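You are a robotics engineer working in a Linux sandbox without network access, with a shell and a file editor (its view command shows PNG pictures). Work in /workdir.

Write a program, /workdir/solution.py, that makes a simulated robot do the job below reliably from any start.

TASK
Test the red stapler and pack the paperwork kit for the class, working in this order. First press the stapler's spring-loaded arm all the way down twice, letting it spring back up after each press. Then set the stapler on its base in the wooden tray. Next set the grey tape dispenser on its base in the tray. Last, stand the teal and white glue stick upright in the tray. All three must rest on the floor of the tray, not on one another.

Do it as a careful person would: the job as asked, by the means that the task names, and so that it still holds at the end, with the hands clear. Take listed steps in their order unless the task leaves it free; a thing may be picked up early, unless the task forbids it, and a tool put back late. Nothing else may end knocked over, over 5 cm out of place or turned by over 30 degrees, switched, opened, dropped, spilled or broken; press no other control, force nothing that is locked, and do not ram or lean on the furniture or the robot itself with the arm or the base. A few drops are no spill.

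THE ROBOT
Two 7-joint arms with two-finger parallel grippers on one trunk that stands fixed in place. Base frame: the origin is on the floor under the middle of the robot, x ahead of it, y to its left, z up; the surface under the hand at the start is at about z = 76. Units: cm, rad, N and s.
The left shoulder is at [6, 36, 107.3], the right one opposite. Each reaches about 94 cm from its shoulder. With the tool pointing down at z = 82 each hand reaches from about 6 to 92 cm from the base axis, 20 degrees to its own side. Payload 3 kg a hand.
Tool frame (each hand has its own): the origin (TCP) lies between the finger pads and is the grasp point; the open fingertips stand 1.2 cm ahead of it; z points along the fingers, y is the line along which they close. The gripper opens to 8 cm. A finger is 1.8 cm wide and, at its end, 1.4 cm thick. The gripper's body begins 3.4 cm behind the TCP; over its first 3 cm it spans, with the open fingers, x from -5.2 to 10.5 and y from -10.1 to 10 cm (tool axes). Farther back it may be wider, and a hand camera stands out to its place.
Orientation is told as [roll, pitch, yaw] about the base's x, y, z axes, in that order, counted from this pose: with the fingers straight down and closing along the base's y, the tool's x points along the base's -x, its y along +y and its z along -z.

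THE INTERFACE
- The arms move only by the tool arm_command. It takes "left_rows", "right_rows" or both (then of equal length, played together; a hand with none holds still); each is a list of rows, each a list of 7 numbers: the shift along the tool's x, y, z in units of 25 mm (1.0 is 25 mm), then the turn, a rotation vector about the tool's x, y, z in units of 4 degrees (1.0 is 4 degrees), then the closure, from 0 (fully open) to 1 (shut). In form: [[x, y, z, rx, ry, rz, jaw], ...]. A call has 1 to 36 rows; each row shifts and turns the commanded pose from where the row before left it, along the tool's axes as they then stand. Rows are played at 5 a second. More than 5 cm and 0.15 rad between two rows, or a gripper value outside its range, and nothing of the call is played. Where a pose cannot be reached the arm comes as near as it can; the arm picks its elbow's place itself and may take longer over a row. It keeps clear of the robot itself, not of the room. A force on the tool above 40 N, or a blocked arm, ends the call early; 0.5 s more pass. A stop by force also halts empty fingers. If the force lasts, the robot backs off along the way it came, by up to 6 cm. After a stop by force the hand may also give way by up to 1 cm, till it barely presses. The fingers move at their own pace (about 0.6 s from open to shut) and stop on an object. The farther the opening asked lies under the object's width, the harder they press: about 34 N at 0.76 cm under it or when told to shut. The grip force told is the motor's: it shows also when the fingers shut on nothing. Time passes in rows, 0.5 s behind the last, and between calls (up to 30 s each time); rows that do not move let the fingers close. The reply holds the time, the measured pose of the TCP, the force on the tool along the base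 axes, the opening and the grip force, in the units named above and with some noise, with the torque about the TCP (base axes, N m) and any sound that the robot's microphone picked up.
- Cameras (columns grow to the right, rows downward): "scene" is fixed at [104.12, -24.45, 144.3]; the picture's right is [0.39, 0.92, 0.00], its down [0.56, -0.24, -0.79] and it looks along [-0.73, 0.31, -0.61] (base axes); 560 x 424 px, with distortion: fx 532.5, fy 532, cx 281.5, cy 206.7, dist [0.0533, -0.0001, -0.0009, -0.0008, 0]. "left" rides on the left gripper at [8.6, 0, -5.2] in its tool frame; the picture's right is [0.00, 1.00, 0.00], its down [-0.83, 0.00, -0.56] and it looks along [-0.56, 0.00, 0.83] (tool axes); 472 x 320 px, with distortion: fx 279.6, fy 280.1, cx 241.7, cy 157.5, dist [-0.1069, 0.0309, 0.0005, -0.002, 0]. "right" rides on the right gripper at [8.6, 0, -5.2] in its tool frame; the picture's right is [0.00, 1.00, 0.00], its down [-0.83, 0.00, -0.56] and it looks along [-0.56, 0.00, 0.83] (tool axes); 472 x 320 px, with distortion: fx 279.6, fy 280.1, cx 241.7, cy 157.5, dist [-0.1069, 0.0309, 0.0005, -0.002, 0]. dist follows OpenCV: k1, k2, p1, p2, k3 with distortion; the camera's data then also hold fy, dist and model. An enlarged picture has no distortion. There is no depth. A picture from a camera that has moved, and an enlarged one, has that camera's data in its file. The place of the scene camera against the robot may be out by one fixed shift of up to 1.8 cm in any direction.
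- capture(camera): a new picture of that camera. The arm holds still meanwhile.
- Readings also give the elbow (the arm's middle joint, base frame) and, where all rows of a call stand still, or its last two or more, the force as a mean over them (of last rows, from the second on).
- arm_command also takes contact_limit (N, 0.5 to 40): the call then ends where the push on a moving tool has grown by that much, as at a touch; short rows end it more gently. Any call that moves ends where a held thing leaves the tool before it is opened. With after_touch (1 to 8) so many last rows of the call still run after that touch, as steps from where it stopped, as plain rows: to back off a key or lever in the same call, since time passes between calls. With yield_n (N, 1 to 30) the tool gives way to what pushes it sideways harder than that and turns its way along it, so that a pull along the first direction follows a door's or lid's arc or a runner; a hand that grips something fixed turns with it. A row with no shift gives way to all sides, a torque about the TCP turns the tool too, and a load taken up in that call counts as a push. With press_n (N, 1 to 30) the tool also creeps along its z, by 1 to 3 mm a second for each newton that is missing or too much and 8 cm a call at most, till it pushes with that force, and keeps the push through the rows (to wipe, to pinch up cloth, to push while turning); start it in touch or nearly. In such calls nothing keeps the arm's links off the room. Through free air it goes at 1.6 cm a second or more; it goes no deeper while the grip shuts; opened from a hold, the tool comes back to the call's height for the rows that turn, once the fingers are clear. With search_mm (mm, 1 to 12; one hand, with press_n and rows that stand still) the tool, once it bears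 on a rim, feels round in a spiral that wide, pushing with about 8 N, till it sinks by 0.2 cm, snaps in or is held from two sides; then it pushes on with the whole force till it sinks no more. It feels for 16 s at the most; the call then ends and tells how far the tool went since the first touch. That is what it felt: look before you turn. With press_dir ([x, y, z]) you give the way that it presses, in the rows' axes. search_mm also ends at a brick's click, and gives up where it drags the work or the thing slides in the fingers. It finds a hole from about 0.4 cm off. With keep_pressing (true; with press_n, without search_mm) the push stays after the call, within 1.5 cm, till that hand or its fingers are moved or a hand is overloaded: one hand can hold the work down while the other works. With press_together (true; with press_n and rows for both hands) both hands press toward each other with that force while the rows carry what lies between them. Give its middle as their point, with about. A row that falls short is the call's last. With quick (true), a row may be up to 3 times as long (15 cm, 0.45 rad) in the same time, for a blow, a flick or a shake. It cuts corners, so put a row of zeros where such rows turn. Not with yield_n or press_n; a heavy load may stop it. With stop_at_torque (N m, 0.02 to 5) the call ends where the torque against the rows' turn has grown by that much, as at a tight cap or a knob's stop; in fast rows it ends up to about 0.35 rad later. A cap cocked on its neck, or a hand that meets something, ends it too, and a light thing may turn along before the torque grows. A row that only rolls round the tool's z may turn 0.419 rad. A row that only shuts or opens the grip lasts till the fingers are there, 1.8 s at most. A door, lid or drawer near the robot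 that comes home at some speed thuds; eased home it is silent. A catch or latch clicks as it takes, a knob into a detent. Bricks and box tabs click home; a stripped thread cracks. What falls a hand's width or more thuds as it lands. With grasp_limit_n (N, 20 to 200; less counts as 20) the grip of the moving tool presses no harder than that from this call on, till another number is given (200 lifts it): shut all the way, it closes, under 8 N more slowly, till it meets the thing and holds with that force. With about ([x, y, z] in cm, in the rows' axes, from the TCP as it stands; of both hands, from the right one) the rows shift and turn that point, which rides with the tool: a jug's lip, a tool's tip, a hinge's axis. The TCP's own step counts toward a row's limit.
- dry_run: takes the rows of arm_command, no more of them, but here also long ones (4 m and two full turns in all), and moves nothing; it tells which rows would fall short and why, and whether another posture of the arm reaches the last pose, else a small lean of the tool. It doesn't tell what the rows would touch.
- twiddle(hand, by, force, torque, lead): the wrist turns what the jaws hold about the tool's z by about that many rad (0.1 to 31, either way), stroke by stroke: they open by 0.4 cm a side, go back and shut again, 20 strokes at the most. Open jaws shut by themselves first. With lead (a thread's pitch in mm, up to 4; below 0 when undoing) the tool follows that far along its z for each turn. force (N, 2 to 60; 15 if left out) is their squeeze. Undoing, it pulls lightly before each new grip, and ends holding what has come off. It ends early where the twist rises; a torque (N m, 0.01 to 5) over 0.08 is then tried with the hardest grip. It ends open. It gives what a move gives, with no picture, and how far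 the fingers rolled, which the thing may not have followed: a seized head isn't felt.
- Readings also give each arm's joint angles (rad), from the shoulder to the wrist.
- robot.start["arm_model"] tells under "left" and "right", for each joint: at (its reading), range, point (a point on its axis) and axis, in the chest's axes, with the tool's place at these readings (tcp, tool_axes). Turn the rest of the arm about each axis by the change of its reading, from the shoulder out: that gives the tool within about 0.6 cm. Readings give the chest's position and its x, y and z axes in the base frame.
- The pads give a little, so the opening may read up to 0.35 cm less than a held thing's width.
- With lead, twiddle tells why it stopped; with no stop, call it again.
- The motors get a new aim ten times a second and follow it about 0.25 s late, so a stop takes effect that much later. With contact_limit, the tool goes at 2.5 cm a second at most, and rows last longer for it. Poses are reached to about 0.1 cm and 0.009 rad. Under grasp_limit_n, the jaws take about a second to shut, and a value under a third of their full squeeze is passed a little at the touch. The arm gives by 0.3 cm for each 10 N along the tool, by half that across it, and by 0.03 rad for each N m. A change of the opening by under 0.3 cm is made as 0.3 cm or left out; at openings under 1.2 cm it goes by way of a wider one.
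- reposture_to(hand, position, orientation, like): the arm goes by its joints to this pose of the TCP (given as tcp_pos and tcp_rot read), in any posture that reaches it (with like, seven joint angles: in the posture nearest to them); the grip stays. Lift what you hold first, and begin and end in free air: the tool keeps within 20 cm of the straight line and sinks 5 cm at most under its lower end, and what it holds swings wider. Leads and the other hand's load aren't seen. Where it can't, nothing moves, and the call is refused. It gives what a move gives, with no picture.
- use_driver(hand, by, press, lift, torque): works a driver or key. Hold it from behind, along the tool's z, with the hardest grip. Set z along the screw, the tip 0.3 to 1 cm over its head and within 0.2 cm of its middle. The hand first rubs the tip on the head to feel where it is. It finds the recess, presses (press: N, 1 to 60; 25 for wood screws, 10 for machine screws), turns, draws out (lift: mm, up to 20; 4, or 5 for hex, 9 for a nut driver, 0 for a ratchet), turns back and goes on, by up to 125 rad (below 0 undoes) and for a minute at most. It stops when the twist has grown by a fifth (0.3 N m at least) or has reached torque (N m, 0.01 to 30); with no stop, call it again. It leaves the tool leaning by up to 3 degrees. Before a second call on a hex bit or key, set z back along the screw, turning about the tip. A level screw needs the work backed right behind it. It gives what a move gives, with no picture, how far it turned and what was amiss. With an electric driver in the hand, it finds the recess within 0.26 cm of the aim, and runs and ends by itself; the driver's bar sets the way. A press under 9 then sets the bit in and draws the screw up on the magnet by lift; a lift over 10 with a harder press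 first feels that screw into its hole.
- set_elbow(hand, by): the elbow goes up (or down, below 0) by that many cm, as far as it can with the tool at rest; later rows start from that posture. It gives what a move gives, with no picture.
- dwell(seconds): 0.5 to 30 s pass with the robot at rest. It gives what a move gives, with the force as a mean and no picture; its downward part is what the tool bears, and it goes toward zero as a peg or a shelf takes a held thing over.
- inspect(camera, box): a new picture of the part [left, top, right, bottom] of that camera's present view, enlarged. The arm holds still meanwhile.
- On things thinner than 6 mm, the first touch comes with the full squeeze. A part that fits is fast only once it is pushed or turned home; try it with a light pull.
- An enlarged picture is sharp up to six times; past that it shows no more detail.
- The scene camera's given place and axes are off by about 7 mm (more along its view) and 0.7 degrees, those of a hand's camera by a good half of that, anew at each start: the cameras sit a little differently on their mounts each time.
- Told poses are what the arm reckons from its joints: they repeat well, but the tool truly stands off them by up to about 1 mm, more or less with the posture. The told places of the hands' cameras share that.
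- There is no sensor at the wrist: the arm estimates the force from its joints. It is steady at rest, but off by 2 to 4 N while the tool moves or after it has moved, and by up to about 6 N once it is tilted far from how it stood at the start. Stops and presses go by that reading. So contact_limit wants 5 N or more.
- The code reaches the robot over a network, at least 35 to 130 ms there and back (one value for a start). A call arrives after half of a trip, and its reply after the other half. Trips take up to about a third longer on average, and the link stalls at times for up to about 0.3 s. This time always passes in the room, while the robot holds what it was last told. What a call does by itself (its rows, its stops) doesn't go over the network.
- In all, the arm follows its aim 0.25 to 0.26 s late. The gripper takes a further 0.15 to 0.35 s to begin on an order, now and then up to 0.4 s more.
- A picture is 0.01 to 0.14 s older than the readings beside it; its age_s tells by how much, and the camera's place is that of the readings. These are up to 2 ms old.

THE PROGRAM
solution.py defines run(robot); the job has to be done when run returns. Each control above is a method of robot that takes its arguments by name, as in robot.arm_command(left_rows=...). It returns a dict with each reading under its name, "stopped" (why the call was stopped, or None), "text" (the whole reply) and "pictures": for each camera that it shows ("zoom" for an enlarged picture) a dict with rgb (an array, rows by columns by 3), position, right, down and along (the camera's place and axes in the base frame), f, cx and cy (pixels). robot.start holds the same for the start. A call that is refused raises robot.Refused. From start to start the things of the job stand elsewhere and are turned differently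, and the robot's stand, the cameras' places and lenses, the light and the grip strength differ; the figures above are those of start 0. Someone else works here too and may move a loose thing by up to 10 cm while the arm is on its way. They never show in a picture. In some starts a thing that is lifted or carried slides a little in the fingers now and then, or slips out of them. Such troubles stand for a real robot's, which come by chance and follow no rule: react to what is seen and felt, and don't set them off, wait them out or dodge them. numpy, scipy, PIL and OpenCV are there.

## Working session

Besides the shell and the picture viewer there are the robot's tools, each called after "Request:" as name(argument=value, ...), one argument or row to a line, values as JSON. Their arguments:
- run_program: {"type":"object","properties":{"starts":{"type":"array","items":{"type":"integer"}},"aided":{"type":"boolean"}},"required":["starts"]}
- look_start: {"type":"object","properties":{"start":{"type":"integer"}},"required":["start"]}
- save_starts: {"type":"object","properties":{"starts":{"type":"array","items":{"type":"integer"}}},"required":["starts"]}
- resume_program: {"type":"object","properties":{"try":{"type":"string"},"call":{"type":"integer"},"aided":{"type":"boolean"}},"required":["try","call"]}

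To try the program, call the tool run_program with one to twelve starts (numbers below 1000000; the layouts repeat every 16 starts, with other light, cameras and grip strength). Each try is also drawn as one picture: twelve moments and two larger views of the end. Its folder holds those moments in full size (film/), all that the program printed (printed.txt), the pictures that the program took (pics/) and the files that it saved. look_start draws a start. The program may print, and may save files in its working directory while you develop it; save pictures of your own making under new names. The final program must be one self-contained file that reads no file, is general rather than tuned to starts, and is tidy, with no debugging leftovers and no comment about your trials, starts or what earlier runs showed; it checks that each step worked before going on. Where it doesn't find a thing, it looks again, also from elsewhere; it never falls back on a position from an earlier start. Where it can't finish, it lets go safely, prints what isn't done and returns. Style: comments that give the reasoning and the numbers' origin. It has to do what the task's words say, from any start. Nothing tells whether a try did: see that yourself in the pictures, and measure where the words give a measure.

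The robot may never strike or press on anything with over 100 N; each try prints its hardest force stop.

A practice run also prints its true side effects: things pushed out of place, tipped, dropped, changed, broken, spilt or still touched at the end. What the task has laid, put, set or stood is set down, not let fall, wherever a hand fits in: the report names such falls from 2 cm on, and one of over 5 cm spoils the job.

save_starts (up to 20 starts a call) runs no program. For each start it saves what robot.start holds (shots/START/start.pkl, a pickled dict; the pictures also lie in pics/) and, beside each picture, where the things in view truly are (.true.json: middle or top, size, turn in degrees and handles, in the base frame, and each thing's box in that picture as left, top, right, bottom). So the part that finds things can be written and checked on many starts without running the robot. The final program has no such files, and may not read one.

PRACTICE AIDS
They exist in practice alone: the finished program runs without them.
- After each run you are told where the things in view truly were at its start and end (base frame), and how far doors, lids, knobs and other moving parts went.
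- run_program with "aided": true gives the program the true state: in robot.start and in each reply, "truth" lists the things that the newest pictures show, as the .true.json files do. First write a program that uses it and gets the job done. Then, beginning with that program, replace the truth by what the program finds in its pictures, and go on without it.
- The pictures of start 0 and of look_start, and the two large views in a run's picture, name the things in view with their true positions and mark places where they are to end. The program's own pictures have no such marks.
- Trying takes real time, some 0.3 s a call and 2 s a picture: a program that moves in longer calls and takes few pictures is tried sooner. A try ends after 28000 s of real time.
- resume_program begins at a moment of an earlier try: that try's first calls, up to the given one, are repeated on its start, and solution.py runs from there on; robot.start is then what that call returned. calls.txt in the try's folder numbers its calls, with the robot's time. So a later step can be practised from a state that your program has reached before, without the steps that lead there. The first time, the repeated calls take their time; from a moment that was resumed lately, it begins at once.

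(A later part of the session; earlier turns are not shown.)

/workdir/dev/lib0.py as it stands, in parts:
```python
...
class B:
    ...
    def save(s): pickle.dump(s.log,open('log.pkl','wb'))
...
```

```bash
cd /workdir && sed -n 900,1310p solution.py
```

```text
# ---------------------------------------------------------------- the job

# Both hands look at once, 24 cm to either side of these aims: straight down, then from the left and from
# the right. From some 35 cm up, that shows the table from both arms' sides and each thing several times.
SURVEY = ((57, 0, 112, 0.0, 0.4), (60, 12, 108, -1.2, 0.0), (60, -12, 108, 1.2, 0.0))
SEARCH = ((55, 0), (55, 35), (55, -35), (80, 0), (75, 35), (75, -35))       # spots that cover the reach
PARK = {hand: np.array([44.0, 54.0 * side, 104.0, -0.6 * side, 0.0]) for hand, side in SIDES.items()}
HOVER = (12.0, 4.0)                         # from this far back and aside, a thing shows whole beyond the fingers
CRUISE = TABLE + 16.0                       # the fingers are then 5 cm over the tallest thing
FOUND = 0.45                                # about half of an outline must fit: shade and glints may hide the rest
ATTEMPTS = 10                               # for each step; ample for several mishaps, yet it ends within minutes


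class Unfinished(Exception):
    """The job can't be taken further."""


class Job:
    def __init__(self, robot):
        self.arms = Arms(robot)
        self.poses = {}                     # where each thing was last seen
        self.holding = None                 # (hand, thing, its pose in the tool frame, the aim it was taken at)
        self.false_alarms = 0               # setbacks in a row after which nothing turned out to have moved
        self.failed = []                    # aims at which a thing could not be taken
        self.presses = 0
        self.packed = set()
        self.vacated = []                   # free spots on the table

    # ---- moving about

    def rise(self, hand):
        here = self.arms.aim(hand)
        if here[2] < CRUISE - 1:
            # Straight back along the fingers. A stretched arm may fall short; only the height matters.
            above = backed(here, (CRUISE - here[2]) / max(math.cos(here[4]), 0.7))
            stopped = self.arms.play({hand: self.arms.rows(hand, [above], 3.5, 0.12)})
            if self.arms.aim(hand)[2] < CRUISE - 4:
                raise Setback(stopped or f"the {hand} hand can't rise")

    def park(self, hand):
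        """Takes a hand out to its own side, clear of all that the other one may have to reach."""
        if np.linalg.norm((self.arms.aim(hand) - PARK[hand])[:3]) > 5:
            self.rise(hand)
            self.arms.go(hand, [PARK[hand]], 4.5)

    def reachable(self, hand, aims):
        """Makes way for this hand and asks the robot whether it can go through the aims."""
        self.park("left" if hand == "right" else "right")
        self.rise(hand)
        return self.arms.can_reach(hand, aims)

    # ---- looking

    def survey(self):
        views = []
        for aim in SURVEY:
            self.arms.play({hand: self.arms.rows(hand, [np.add(aim, [0, 24 * side, 0, 0, 0])], 4.0, 0.13)
                            for hand, side in SIDES.items()})
            views += [self.arms.look(hand) for hand in SIDES]
        self.arms.mounts = calibrate(views)
        for view in views:
            view.remount(self.arms.mounts[view.hand])
        for thing in (TRAY, *KIT):
            self.find(thing, views)
        self.vacated = [self.poses[thing] for thing in KIT]

    def sight(self, views, thing):
        """Seeks a thing in the views. If they show it well and from more than one side, its pose is noted."""
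        sighting = locate(views, thing, self.poses) if views else NOTHING
        if sighting.shown < (1.0 if thing is TRAY else 1.5):
            return False, sighting
        # No lookalike will lie just where the thing was, so less is asked there.
        unmoved = thing in self.poses and displacement(thing, sighting.pose, self.poses[thing]) < 1.0
        if sighting.score < FOUND - 0.15 * unmoved:
            return False, sighting
        self.poses[thing] = sighting.pose
        return True, sighting

    def look_round(self, spot, distance, twists=(0.9, 0.0, -0.9)):
        """Views of a spot from several sides, by the hand that gets there more easily."""
        target, options = np.r_[spot[:2], TABLE + 3], {}
        for hand in SIDES:
            aims = []
            for twist in twists:
                tools = [tool_pose(np.r_[target, easy_yaw(hand, target) + (twist + 0.5) * SIDES[hand], pitch])
                         for pitch in (0.0, -0.25, -0.5)]
                tools = [Pose(apply(tool, -CAMERA - distance * CAMERA_LOOKS), tool.R) for tool in tools]
                aims.append(min((aim_for(hand, tool) for tool in tools), key=lambda aim: effort(hand, aim)))
            options[hand] = aims
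        hand = min(SIDES, key=lambda hand: sum(min(effort(hand, aim), 9) for aim in options[hand]))
        views = []
        self.arms.set_fingers(hand, OPEN)
        for aim in options[hand]:
            if self.reachable(hand, [aim]):
                self.arms.go(hand, [aim])
                views.append(self.arms.look(hand))
        return views

    def find(self, thing, views=()):
        """Finds a thing in these views, else looks again: where it was last seen, then all over the table."""
        sure, sighting = self.sight(views, thing)
        if sure:
            return
        last = self.poses.get(thing, sighting.pose)
        spots = [np.array(spot, float) for spot in SEARCH]
        if last is not None:
            spots = [last.p[:2]] + sorted(spots, key=lambda spot: np.linalg.norm(spot - last.p[:2]))
        for spot in spots:
            # What shows only at the rim of the views is looked at again from nearer by.
            for distance, twists in ((36 if thing is TRAY else 30, (0.9, 0.0, -0.9)), (34, (-1.3, -0.4, 0.5))):
                views = self.look_round(spot, distance, twists)
                sure, sighting = self.sight(views, thing)
                if sure:
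                    return
                if sighting.score < 0.2:
                    break
                spot = sighting.pose.p[:2]
        raise Unfinished(f"the {thing.name} can't be found")

    def confirm(self, hand, thing, tolerance, whole=True):
        """Checks in a new picture that the thing is still in its place; a whole view also refines the place."""
        view = self.arms.look(hand)
        sighting = fit([view], thing, self.poses[thing])
        shift = displacement(thing, sighting.pose, self.poses[thing])
        # A glint can spoil one view again and again: ask less each time that nothing had moved after all.
        doubt = 0.2 * self.false_alarms
        missing = sighting.score < FOUND - doubt and (whole or sighting.shown > 0.1)
        if missing or (sighting.score > 0.2 + doubt and shift > tolerance):
            raise Setback(f"the {thing.name} is not where it was")
        if whole and sighting.score > FOUND:
            self.poses[thing] = sighting.pose
        return view

    def aim_again(self, hand, aim, thing, point):
        """The aim, brought up to date with the thing's newest pose."""
        choices = [choice for side, choice in aims_at(thing, self.poses[thing], point) if side == hand]
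        return min(choices, key=lambda choice: abs(choice - aim) @ [0.01, 0.01, 0.01, 1.0, 1.0])

    def hover_aim(self, hand, aim, thing):
        middle = apply(self.poses[thing], np.multiply(thing.grip, UP))
        return backed(np.r_[middle, aim[3:]], *HOVER)

    # ---- pressing the stapler

    def press(self):
        """Presses the arm down with the shut fingers, as many times as are still missing."""
        point = np.array([PRESS_AT, 0.0, PRESSED_TOP + 1.2])        # the fingertips are 1.2 cm ahead of the TCP
        while self.presses < 2:
            for _, hand, aim in ranked(aims_at(STAPLER, self.poses[STAPLER], point), self.poses, STAPLER, 0.0):
                hover = self.hover_aim(hand, aim, STAPLER)
                if self.reachable(hand, [hover, aim]):
                    break
            else:
                raise Unfinished("the stapler is out of reach")
            self.arms.closure[hand] = 1.0
            self.arms.move(hand, hover)
            self.confirm(hand, STAPLER, 1.5)
            aim = self.aim_again(hand, aim, STAPLER, point)
            self.arms.move(hand, raised(aim, 4.5))
            if self.arms.feel(hand, raised(aim, 2.3), 0.5):          # the cover at rest is 1.5 cm over the aim
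                raise Setback("something is in the way over the stapler")
            self.confirm(hand, STAPLER, 1.5, whole=False)
            self.push_home(hand, aim)
            self.presses += 1
            self.arms.move(hand, raised(aim, 4.5), 1.0)
            self.arms.move(hand, hover)
            self.check_sprung_back(hand)

    def push_home(self, hand, aim):
        """Pushes till the stop shows: at the stroke's end, and with 12 N, which is twice the spring's force."""
        idle = self.arms.readings[hand + "_wrist_force"][2]
        # The stop is hard, so it is met at 5 mm a second. The arm gives 0.3 cm for each 10 N, hence 0.6 beyond.
        creep = [[0.0, 0.0, 0.1 / 2.5, 0.0, 0.0, 0.0, 1.0]]
        rows = self.arms.rows(hand, [raised(aim, 0.4)], 0.4, 0.05) + creep * 10
        for _ in range(4):
            self.arms.play({hand: rows + self.arms.still(hand, 3)})
            force = self.arms.readings[hand + "_wrist_force"][2] - idle
            height = self.arms.aim(hand)[2] - aim[2]
            if force > 12 and abs(height) < 0.35:
                return
            if force > 12 or height < -0.35:
                break
            rows = creep * 2
        raise Setback("the stapler's arm was not felt to reach its stop")

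    def check_sprung_back(self, hand):
        """The cover must show where it did before the press, from the same place."""
        pose, views = self.poses[STAPLER], [self.arms.look(hand)]
        if judge(views, STAPLER, pose).score > max(FOUND, judge(views, STAPLER, pressed_down(pose)).score):
            return
        # To one view, a shifted cover and a lowered one look alike. Several views tell them apart.
        views += self.look_round(pose.p, 30)
        if fit(views, STAPLER, pressed_down(pose)).score > max(FOUND, fit(views, STAPLER, pose).score + 0.15):
            raise Unfinished("the stapler's arm stays down")
        self.find(STAPLER, views)

    # ---- packing

    def pack(self, thing):
        # What only fell into the tray is taken again and set down properly.
        if thing in self.packed and self.stands_in_tray(thing):
            return
        self.packed.discard(thing)
        hand, grasp, route = self.choose_transfer(thing)
        self.failed.append(grasp)
        self.pick(hand, thing, grasp)
        self.failed.clear()
        goal = self.carry([(0.0, route.slot)])
        self.set_down(goal)
        if self.stands_in_tray(thing):
            self.packed.add(thing)
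        self.arms.go(hand, [self.hover_aim(hand, goal, thing)])
        view = self.confirm(hand, thing, 1.5)
        self.check_tray(view)
        if not self.stands_in_tray(thing):
            raise Setback(f"the {thing.name} is not in the tray")

    def choose_transfer(self, thing):
        """The best way to move the thing that the arm can follow to the end, and come away from."""
        if not is_lying(self.poses[thing]):
            places = places_for(thing, self.poses)
        elif thing is GLUE:
            places = places_for_fallen_glue(self.poses, self.vacated)
        else:
            raise Unfinished(f"the {thing.name} lies on its side")
        options = transfers(thing, self.poses, places)
        options.sort(key=lambda option: option[0] + 2 * sum(abs(option[2] - aim).max() < 0.5 for aim in self.failed))
        for _, hand, grasp, route in options[:24]:
            if self.reachable(hand, [self.hover_aim(hand, grasp, thing), grasp, route.way[0], route.way[-1],
                                     route.goal, backed(route.goal, *HOVER), PARK[hand]]):
                return hand, grasp, route
        raise Unfinished(f"the {thing.name} can't be brought into the tray")

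    def pick(self, hand, thing, grasp):
        self.arms.closure[hand] = 1 - gape(self.poses[thing]) / OPEN
        self.arms.move(hand, self.hover_aim(hand, grasp, thing))
        self.confirm(hand, thing, 1.5)
        self.arms.move(hand, backed(self.aim_again(hand, grasp, thing, thing.grip), 6.0))
        self.confirm(hand, thing, 0.8)
        grasp = self.aim_again(hand, grasp, thing, thing.grip)
        # A stop on the way down may be the force reading's own drift: if all looks well, it is tried once more.
        for _ in range(2):
            self.arms.feel(hand, grasp, 0.5)
            if not is_lying(self.poses[thing]):                     # seen that flat, a lying cap only mirrors
                self.confirm(hand, thing, 1.2, whole=False)
            if self.arms.aim(hand)[2] < grasp[2] + 0.5:
                break
        else:
            raise Setback(f"the hand touched something on its way to the {thing.name}")
        self.arms.set_fingers(hand, 0.0, grasp_limit_n=200)         # 200 lifts any limit
        self.arms.play({hand: self.arms.still(hand, 2)})
        if abs(self.arms.opening(hand) - thing.width) > 0.5:
            raise Setback(f"the fingers did not close on the {thing.name}")
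        hold = compose(inverse(tool_pose(np.r_[grasp[:2], self.arms.aim(hand)[2], grasp[3:]])), self.poses[thing])
        # If it leant across the fingers, they have pressed it straight.
        up = hold.R[:, 2]
        straighten = turn(np.cross(up, up * [1, 0, 1]) / math.hypot(up[0], up[2]))
        self.holding = (hand, thing, compose(Pose(np.zeros(3), straighten), hold), grasp)

    def check_hold(self):
        """Looks at the held thing and at the tray, and tells whether the thing has shifted in the fingers."""
        hand, thing, hold, grasp = self.holding
        if abs(self.arms.opening(hand) - thing.width) > 0.7:
            raise Setback(f"the {thing.name} has slipped out")
        view = self.arms.look(hand)
        slid_to = locate_held(view, thing, hold)
        if slid_to is not None:
            self.holding = (hand, thing, compose(inverse(view.tool), slid_to), grasp)
        self.poses[thing] = compose(view.tool, self.holding[2])
        self.check_tray(view)
        return slid_to is not None

    def check_tray(self, view):
        view = view.without(points for points, _ in obstacles(self.poses, TRAY))
        sighting = fit([view], TRAY, self.poses[TRAY])
        if sighting.shown > 0.12 and sighting.score < 0.3 - 0.2 * self.false_alarms:
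            raise Setback("the tray is not where it was")
        if sighting.shown > 0.55 and sighting.score > 0.6:
            self.poses[TRAY] = sighting.pose

    def carry(self, places):
        """Takes the held thing to above one of the places, and gives the aim at which it will stand there."""
        for _ in range(5):
            hand, thing, hold, _ = self.holding
            found = routes(hand, self.arms.aim(hand), thing, hold, self.poses, places)
            route = min(found, key=lambda each: each.cost, default=None)
            if route is None:
                break
            for leg in [route.way[:1]] + np.array_split(route.way[1:], math.ceil(len(route.way) / 7)):
                # Gently: 5 cm a second straight up, 10 cm a second along the way.
                self.arms.go(hand, leg, 1.0 if len(leg) == 1 else 2.0, 0.1)
                if np.linalg.norm(self.arms.aim(hand)[:3] - leg[-1, :3]) > 1.0:
                    raise Setback(f"the {hand} hand fell short")
                if self.check_hold():
                    break
            else:
                return route.goal
        raise Setback(f"the {thing.name} can't be set down as it is held")

    def lower(self, hand, goal):
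        """Lowers the held thing till it bears on something, and tells how far over the goal that is."""
        # The floor is hard, so it is met at 5 mm a second, like the stapler's stop.
        if not self.arms.feel(hand, raised(goal, 0.5), 0.25):
            self.arms.feel(hand, raised(goal, -1.5), 0.1)
        before, over = math.inf, self.arms.aim(hand)[2] - goal[2]
        # An early touch may be the force reading's drift, or one end of a thing that has pivoted between the
        # pads. That rights itself in the lightest grip, so it is touched down again for as long as it sinks by
        # more than the arm's own 1 mm of play.
        while 0.5 < over < before - 0.12:
            self.arms.feel(hand, raised(goal, -0.6), 0.25, grasp_limit_n=20)
            before, over = over, self.arms.aim(hand)[2] - goal[2]
        return over

    def set_down(self, goal):
        hand, thing, hold, _ = self.holding
        # The rim is 2.2 cm over the tray's floor. From near that on, a picture must tell a slide from an obstacle.
        if self.lower(hand, goal) > 1.8:
            self.check_hold()
            if apply(self.poses[thing], thing.corners())[:, 2].min() > FLOOR + SLIDE:
                raise Setback(f"the {thing.name} met something on its way down")
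        self.let_go(compose(tool_pose(goal), hold))

    def let_go(self, pose):
        hand, thing, _, _ = self.holding
        self.poses[thing], self.holding = pose, None
        self.arms.set_fingers(hand, thing.width + RELEASE)
        self.arms.move(hand, raised(self.arms.aim(hand), 5.0), 1.5)
        self.arms.closure[hand] = 0.0

    def stands_in_tray(self, thing):
        pose = self.poses[thing]
        return (tilt(pose) < 0.1 and abs(pose.p[2] - FLOOR) < 0.5
                and within_walls(apply(pose, thing.corners()), self.poses[TRAY], 0.6))

    def inspect(self):
        """Looks at the tray from several sides and strikes off what does not stand in it."""
        views = self.look_round(self.poses[TRAY].p, 36)
        for thing in (*self.packed, TRAY):
            self.find(thing, views)
        self.packed = {thing for thing in self.packed if self.stands_in_tray(thing)}

    # ---- coping

    def free_hands(self):
        """Puts what is still held back where it was taken, and lifts both hands, open, off the work."""
        if self.holding:
            hand, thing, hold, grasp = self.holding
            with contextlib.suppress(Setback):
                if abs(self.arms.opening(hand) - thing.width) < 0.7:
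                    self.arms.go(hand, way_to(self.arms.aim(hand), grasp, thing, hold, self.poses), 1.5, 0.1)
                    self.lower(hand, grasp)
                    self.let_go(compose(tool_pose(grasp), hold))
            if self.holding:
                self.poses[thing] = compose(self.arms.pose(hand), hold)
                self.holding = None
        for hand in SIDES:
            if self.arms.aim(hand)[2] < CRUISE - 1:
                if self.arms.opening(hand) > 1.0:
                    self.arms.set_fingers(hand, self.arms.opening(hand) + RELEASE)
                self.rise(hand)

    def recover(self, thing):
        """After a setback: frees the hands, then finds the thing and the tray anew."""
        self.free_hands()
        before = dict(self.poses)
        self.find(thing)
        self.inspect()
        moved = max(displacement(each, before[each], self.poses[each]) for each in (thing, TRAY))
        self.false_alarms = self.false_alarms + 1 if moved < 0.8 else 0

    def persist(self, thing, step):
        self.false_alarms = 0
        for attempt in range(ATTEMPTS):
            try:
                if attempt:
                    self.recover(thing)
                return step()
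            except Setback as setback:
                print(f"Setback: {setback}")
        raise Unfinished(f"the {thing.name} gave one setback after another")

    def run(self):
        self.survey()
        self.persist(STAPLER, self.press)
        for _ in range(3):
            for thing in KIT:
                self.persist(thing, lambda: self.pack(thing))
            self.persist(TRAY, self.inspect)
            if len(self.packed) == len(KIT):
                break
        else:
            raise Unfinished("the kit does not stay in the tray")
        for hand in SIDES:
            self.park(hand)


def run(robot):
    job = Job(robot)
    try:
        job.run()
        print("Done: the stapler is tested and the kit is packed.")
    except (Unfinished, Setback) as reason:
        with contextlib.suppress(Setback):
            job.free_hands()
        missing = ["press the stapler twice"] * (job.presses < 2)
        missing += [f"set the {thing.name} in the tray" for thing in KIT if thing not in job.packed]
        print(f"Stopped, as {reason}. Not done: {'; '.join(missing) or 'the last check of the tray'}.")
```

```bash
cd /workdir && ls runs/023_start204/pics | grep png | tr '\n' ' '; echo; sed -n 150,260p runs/023_start204/calls.txt | tr '\n' ';'; echo; cat dev/tail.py; cat dev/tr.sh
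```

```text
000_left.png 000_right.png 000_scene.png 002_left.png 003_right.png 005_left.png 006_right.png 009_left.png 010_right.png 015_left.png 019_left.png 025_left.png 028_left.png 032_left.png 038_left.png 042_left.png 044_left.png 046_left.png 051_left.png 053_left.png 056_left.png 058_left.png 066_left.png 071_right.png 073_right.png 075_right.png 086_right.png 090_right.png 093_right.png 099_left.png 103_left.png 106_left.png 111_right.png 113_right.png 116_right.png 120_right.png 123_right.png 130_right.png 133_right.png 136_right.png 142_left.png 146_left.png 149_left.png 154_right.png 156_right.png 158_right.png 168_right.png 172_right.png 175_right.png 181_left.png 184_left.png 187_left.png 192_right.png 194_right.png 196_right.png 200_right.png 203_right.png 205_right.png 207_right.png 214_right.png 218_left.png 221_left.png 223_left.png 227_left.png 229_left.png 232_left.png 238_left.png 243_left.png 246_left.png 249_left.png 
150 182.4 s arm_command;151 184.7 s arm_command;152 184.9 s dry_run;153 188.5 s arm_command;154 188.7 s capture;155 188.8 s dry_run;156 191.1 s arm_command;157 191.2 s capture;158 191.4 s dry_run;159 193.7 s arm_command;160 193.8 s capture;161 197.2 s arm_command;162 197.4 s dry_run;163 200.1 s arm_command;164 200.2 s capture;165 201.3 s arm_command;166 201.5 s capture;167 204.9 s arm_command;168 205.0 s capture;169 206.8 s arm_command;170 207.9 s arm_command;171 209.6 s arm_command;172 209.7 s capture;173 211.5 s arm_command;174 211.6 s capture;175 213.6 s arm_command;176 213.7 s capture;177 215.5 s arm_command;178 215.7 s capture;179 219.2 s arm_command;180 221.8 s arm_command;181 223.0 s arm_command;182 224.5 s arm_command;183 226.0 s arm_command;184 226.1 s capture;185 229.8 s arm_command;186 229.9 s dry_run;187 233.3 s arm_command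;188 233.5 s capture;189 234.8 s arm_command;190 235.0 s capture;191 238.3 s arm_command;192 238.5 s capture;193 240.0 s arm_command;194 241.0 s arm_command;195 243.1 s arm_command;196 243.2 s capture;197 245.8 s arm_command;198 245.9 s capture;199 248.6 s arm_command;200 248.8 s capture;201 253.5 s arm_command;202 256.1 s arm_command;203 257.3 s arm_command;204 258.8 s arm_command;205 260.0 s arm_command;206 260.2 s capture;207 261.1 s arm_command;208 261.3 s dry_run;209 264.9 s arm_command;210 265.1 s capture;211 265.3 s dry_run;212 267.5 s arm_command;213 267.7 s capture;214 267.8 s dry_run;215 270.1 s arm_command;216 270.2 s capture;217 274.3 s arm_command;


# ---- DEV ONLY
import pickle as _pk, time as _time, traceback as _tb, builtins as _bi
_LOG = open('trace.txt', 'w'); _VIEWS = []; _TRUTH = {}; _ST = {'n': 0, 't': 0, 'job': None, 'rel': None}
_NAMES = {'stapler': STAPLER, 'tape dispenser': DISPENSER, 'glue stick': GLUE, 'wooden project tray': TRAY}
np.set_printoptions(precision=2, suppress=True, linewidth=200)
def _log(*a): _bi.print(_ST['n'], _ST['t'], *a, file=_LOG, flush=True)
def print(*a): _log('PRINT', *a); _bi.print(_ST['n'], _ST['t'], *[str(x)[:110] for x in a])
class _Robot:
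    def __init__(s, r): s.r = r; s.start = r.start; s.Refused = r.Refused; s.note(r.start)
    def note(s, rep):
        _ST['t'] = rep.get('time', _ST['t']); t = rep.get('truth'); job = _ST['job']
        if t:
            if isinstance(t, dict): t = t.get('things', t)
            for x in t:
                o = _TRUTH.get(x['name']); _TRUTH[x['name']] = x
                if x['name'] == 'stapler arm' and o and abs(o['now'] - x['now']) > .7: _log('HINGE', x['now'])
                if x['name'] in _NAMES and o and job:
                    if job.holding and job.holding[1] is _NAMES[x['name']]:
                        h = job.holding[0]
                        if h + '_tcp_pos' in rep:
                            R = Rotation.from_euler('xyz', rep[h + '_tcp_rot']).as_matrix() @ TOOL_DOWN; rel = R.T @ (np.array(x['centre']) - rep[h + '_tcp_pos'])
                            if _ST['rel'] is None or np.abs(rel - _ST['rel'][0]).max() > .35 or abs(x['tilt'] - _ST['rel'][1]) > 2:
                                _log('HELD' if _ST['rel'] is None else 'SLID', x['name'], rel, 'tilt', x['tilt'], x['foot_top_z'], rep[h + '_width']); _ST['rel'] = (rel, x['tilt'])
                    elif np.abs(np.array(x['centre']) - o['centre']).max() > .35: _log('MOVED', x['name'], o['centre'], o['yaw'], '->', x['centre'], x['yaw'], 'tilt', x['tilt'])
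        if job and not job.holding: _ST['rel'] = None
        for l in rep['text'].split('\n'):
            if l.startswith(('heard', 'left hand', 'right hand')) or (l.startswith('stopped') and 'as was asked' not in l): _log('TEXT', l[:220])
    def __getattr__(s, k):
        def f(**a):
            rep = getattr(s.r, k)(**a); _ST['n'] += 1; s.note(rep)
            if k == 'capture': _ST['pic'] = rep['pictures'][a['camera']]
            if k == 'dry_run' and not _ST.get('dry'): _ST['dry'] = 1; _log('DRY', {q: v for q, v in rep.items() if q not in ('truth', 'pictures')})
            return rep
        return f
def _wrap(cls, name, after=None):
    g = getattr(cls, name)
    def f(s, *a, **k):
        if not after: _log('>', name, *[x.name if isinstance(x, Thing) else x for x in a if isinstance(x, (Thing, str, np.ndarray))])
        r = g(s, *a, **k)
        if after: after(s, r, *a)
        return r
    setattr(cls, name, f)
def _seen(s, v, hand):
    job = _ST['job']; _VIEWS.append(dict(n=_ST['n'], tag=_tb.extract_stack()[-3].name, hand=hand, pic=_ST['pic'], pose=tuple(v.tool), opening=v.opening, mount=s.mounts[hand], truth=dict(_TRUTH), poses={t.name: tuple(p) for t, p in job.poses.items()}))
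_wrap(Arms, 'look', _seen)
for _n in ('find', 'press', 'push_home', 'pack', 'pick', 'carry', 'set_down', 'let_go', 'recover', 'erect', 'inspect'):
    if hasattr(Job, _n): _wrap(Job, _n)
_wrap(Arms, 'feel', lambda s, r, h, aim, st: _log('feel', r, 'dz', (s.aim(h) - aim)[:3], s.readings[h + '_wrist_force']))
_ch = Job.check_hold
def _check_hold(s):
    h0 = s.holding[2]; r = _ch(s); _VIEWS[-1]['hold'] = (s.holding[1].name, tuple(h0))
    if r: _log('SEEN-SLIDE', s.holding[2].p - h0.p, np.degrees(Rotation.from_matrix(s.holding[2].R @ h0.R.T).as_rotvec()), _err(s.holding[1], s.poses[s.holding[1]]))
    return r
Job.check_hold = _check_hold
def _err(thing, pose):
    x = [t for n, t in _TRUTH.items() if _NAMES.get(n) is thing]
    if not x or pose is None: return ''
    return 'err %s %.0f' % (apply(pose, [0, 0, 1.6 if thing is STAPLER else thing.size[2] / 2]) - x[0]['centre'], 0 if thing is GLUE else math.degrees(wrap((heading(pose) - math.radians(x[0]['yaw'])) * (2 if thing is TRAY else 1)) / (2 if thing is TRAY else 1)))
_fit, _locate = fit, locate
def fit(views, thing, pose, *a):
    r = _fit(views, thing, pose, *a); who = _tb.extract_stack()[-2].name
    if who not in ('locate', 'locate_held', 'locate_fallen', '<genexpr>', '<listcomp>'): _log('  fit', who, thing.name, '%.2f (%.2f) shift %.2f' % (r.score, r.shown, displacement(thing, r.pose, pose)), _err(thing, r.pose))
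    return r
def locate(views, thing, *a):
    r = _locate(views, thing, *a); _log('  locate', thing.name, '%.2f (%.2f)' % (r.score, r.shown), '' if r.pose is None else '%s tilt %.0f up %s' % (r.pose.p, math.degrees(tilt(r.pose)), r.pose.R[:, 2]), _err(thing, r.pose)); return r
_wrap(Job, 'push_home', lambda s, r, h, aim: _log('pressed', s.arms.aim(h)[2] - aim[2], s.arms.readings[h + '_wrist_force']))
_wrap(Job, '__init__', lambda s, r, *a: _ST.update(job=s))
_run = run
def run(robot):
    try: _run(_Robot(robot))
    finally:
        _log('END cpu', round(_time.process_time(), 1), {n: (t['centre'], t['tilt']) for n, t in _TRUTH.items() if n in _NAMES}); _pk.dump(_VIEWS, open('log.pkl', 'wb'))
#!/bin/bash
# brief trace: events only, with the line before each Setback
for d in "$@"; do echo "== $d"; grep -B1 -h "PRINT Set" $d/trace.txt | grep -v '^--' > /tmp/sb; grep -E "MOVED|SLID|TEXT|PRINT|erect" $d/trace.txt | grep -v 'heard: thud' > /tmp/ev; cat /tmp/sb /tmp/ev | awk '!s[$0]++' | sort -s -n -k1,1 | cut -c1-170; done
```

```bash
cd /workdir && python3 - <<'E'
from PIL import Image, ImageDraw
d='runs/023_start204/pics/'
names=['075_right','086_right','116_right','120_right','123_right','130_right','158_right','168_right','196_right','200_right','203_right','205_right']
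W,H=472,320
im=Image.new('RGB',(W*3,H*4))
for i,n in enumerate(names):
    p=Image.open(d+n+'.png').convert('RGB'); ImageDraw.Draw(p).text((4,4),n,fill=(255,255,0)); im.paste(p,((i%3)*W,(i//3)*H))
im.save('pics/m204.png')
E
```

```text
(no output)
```

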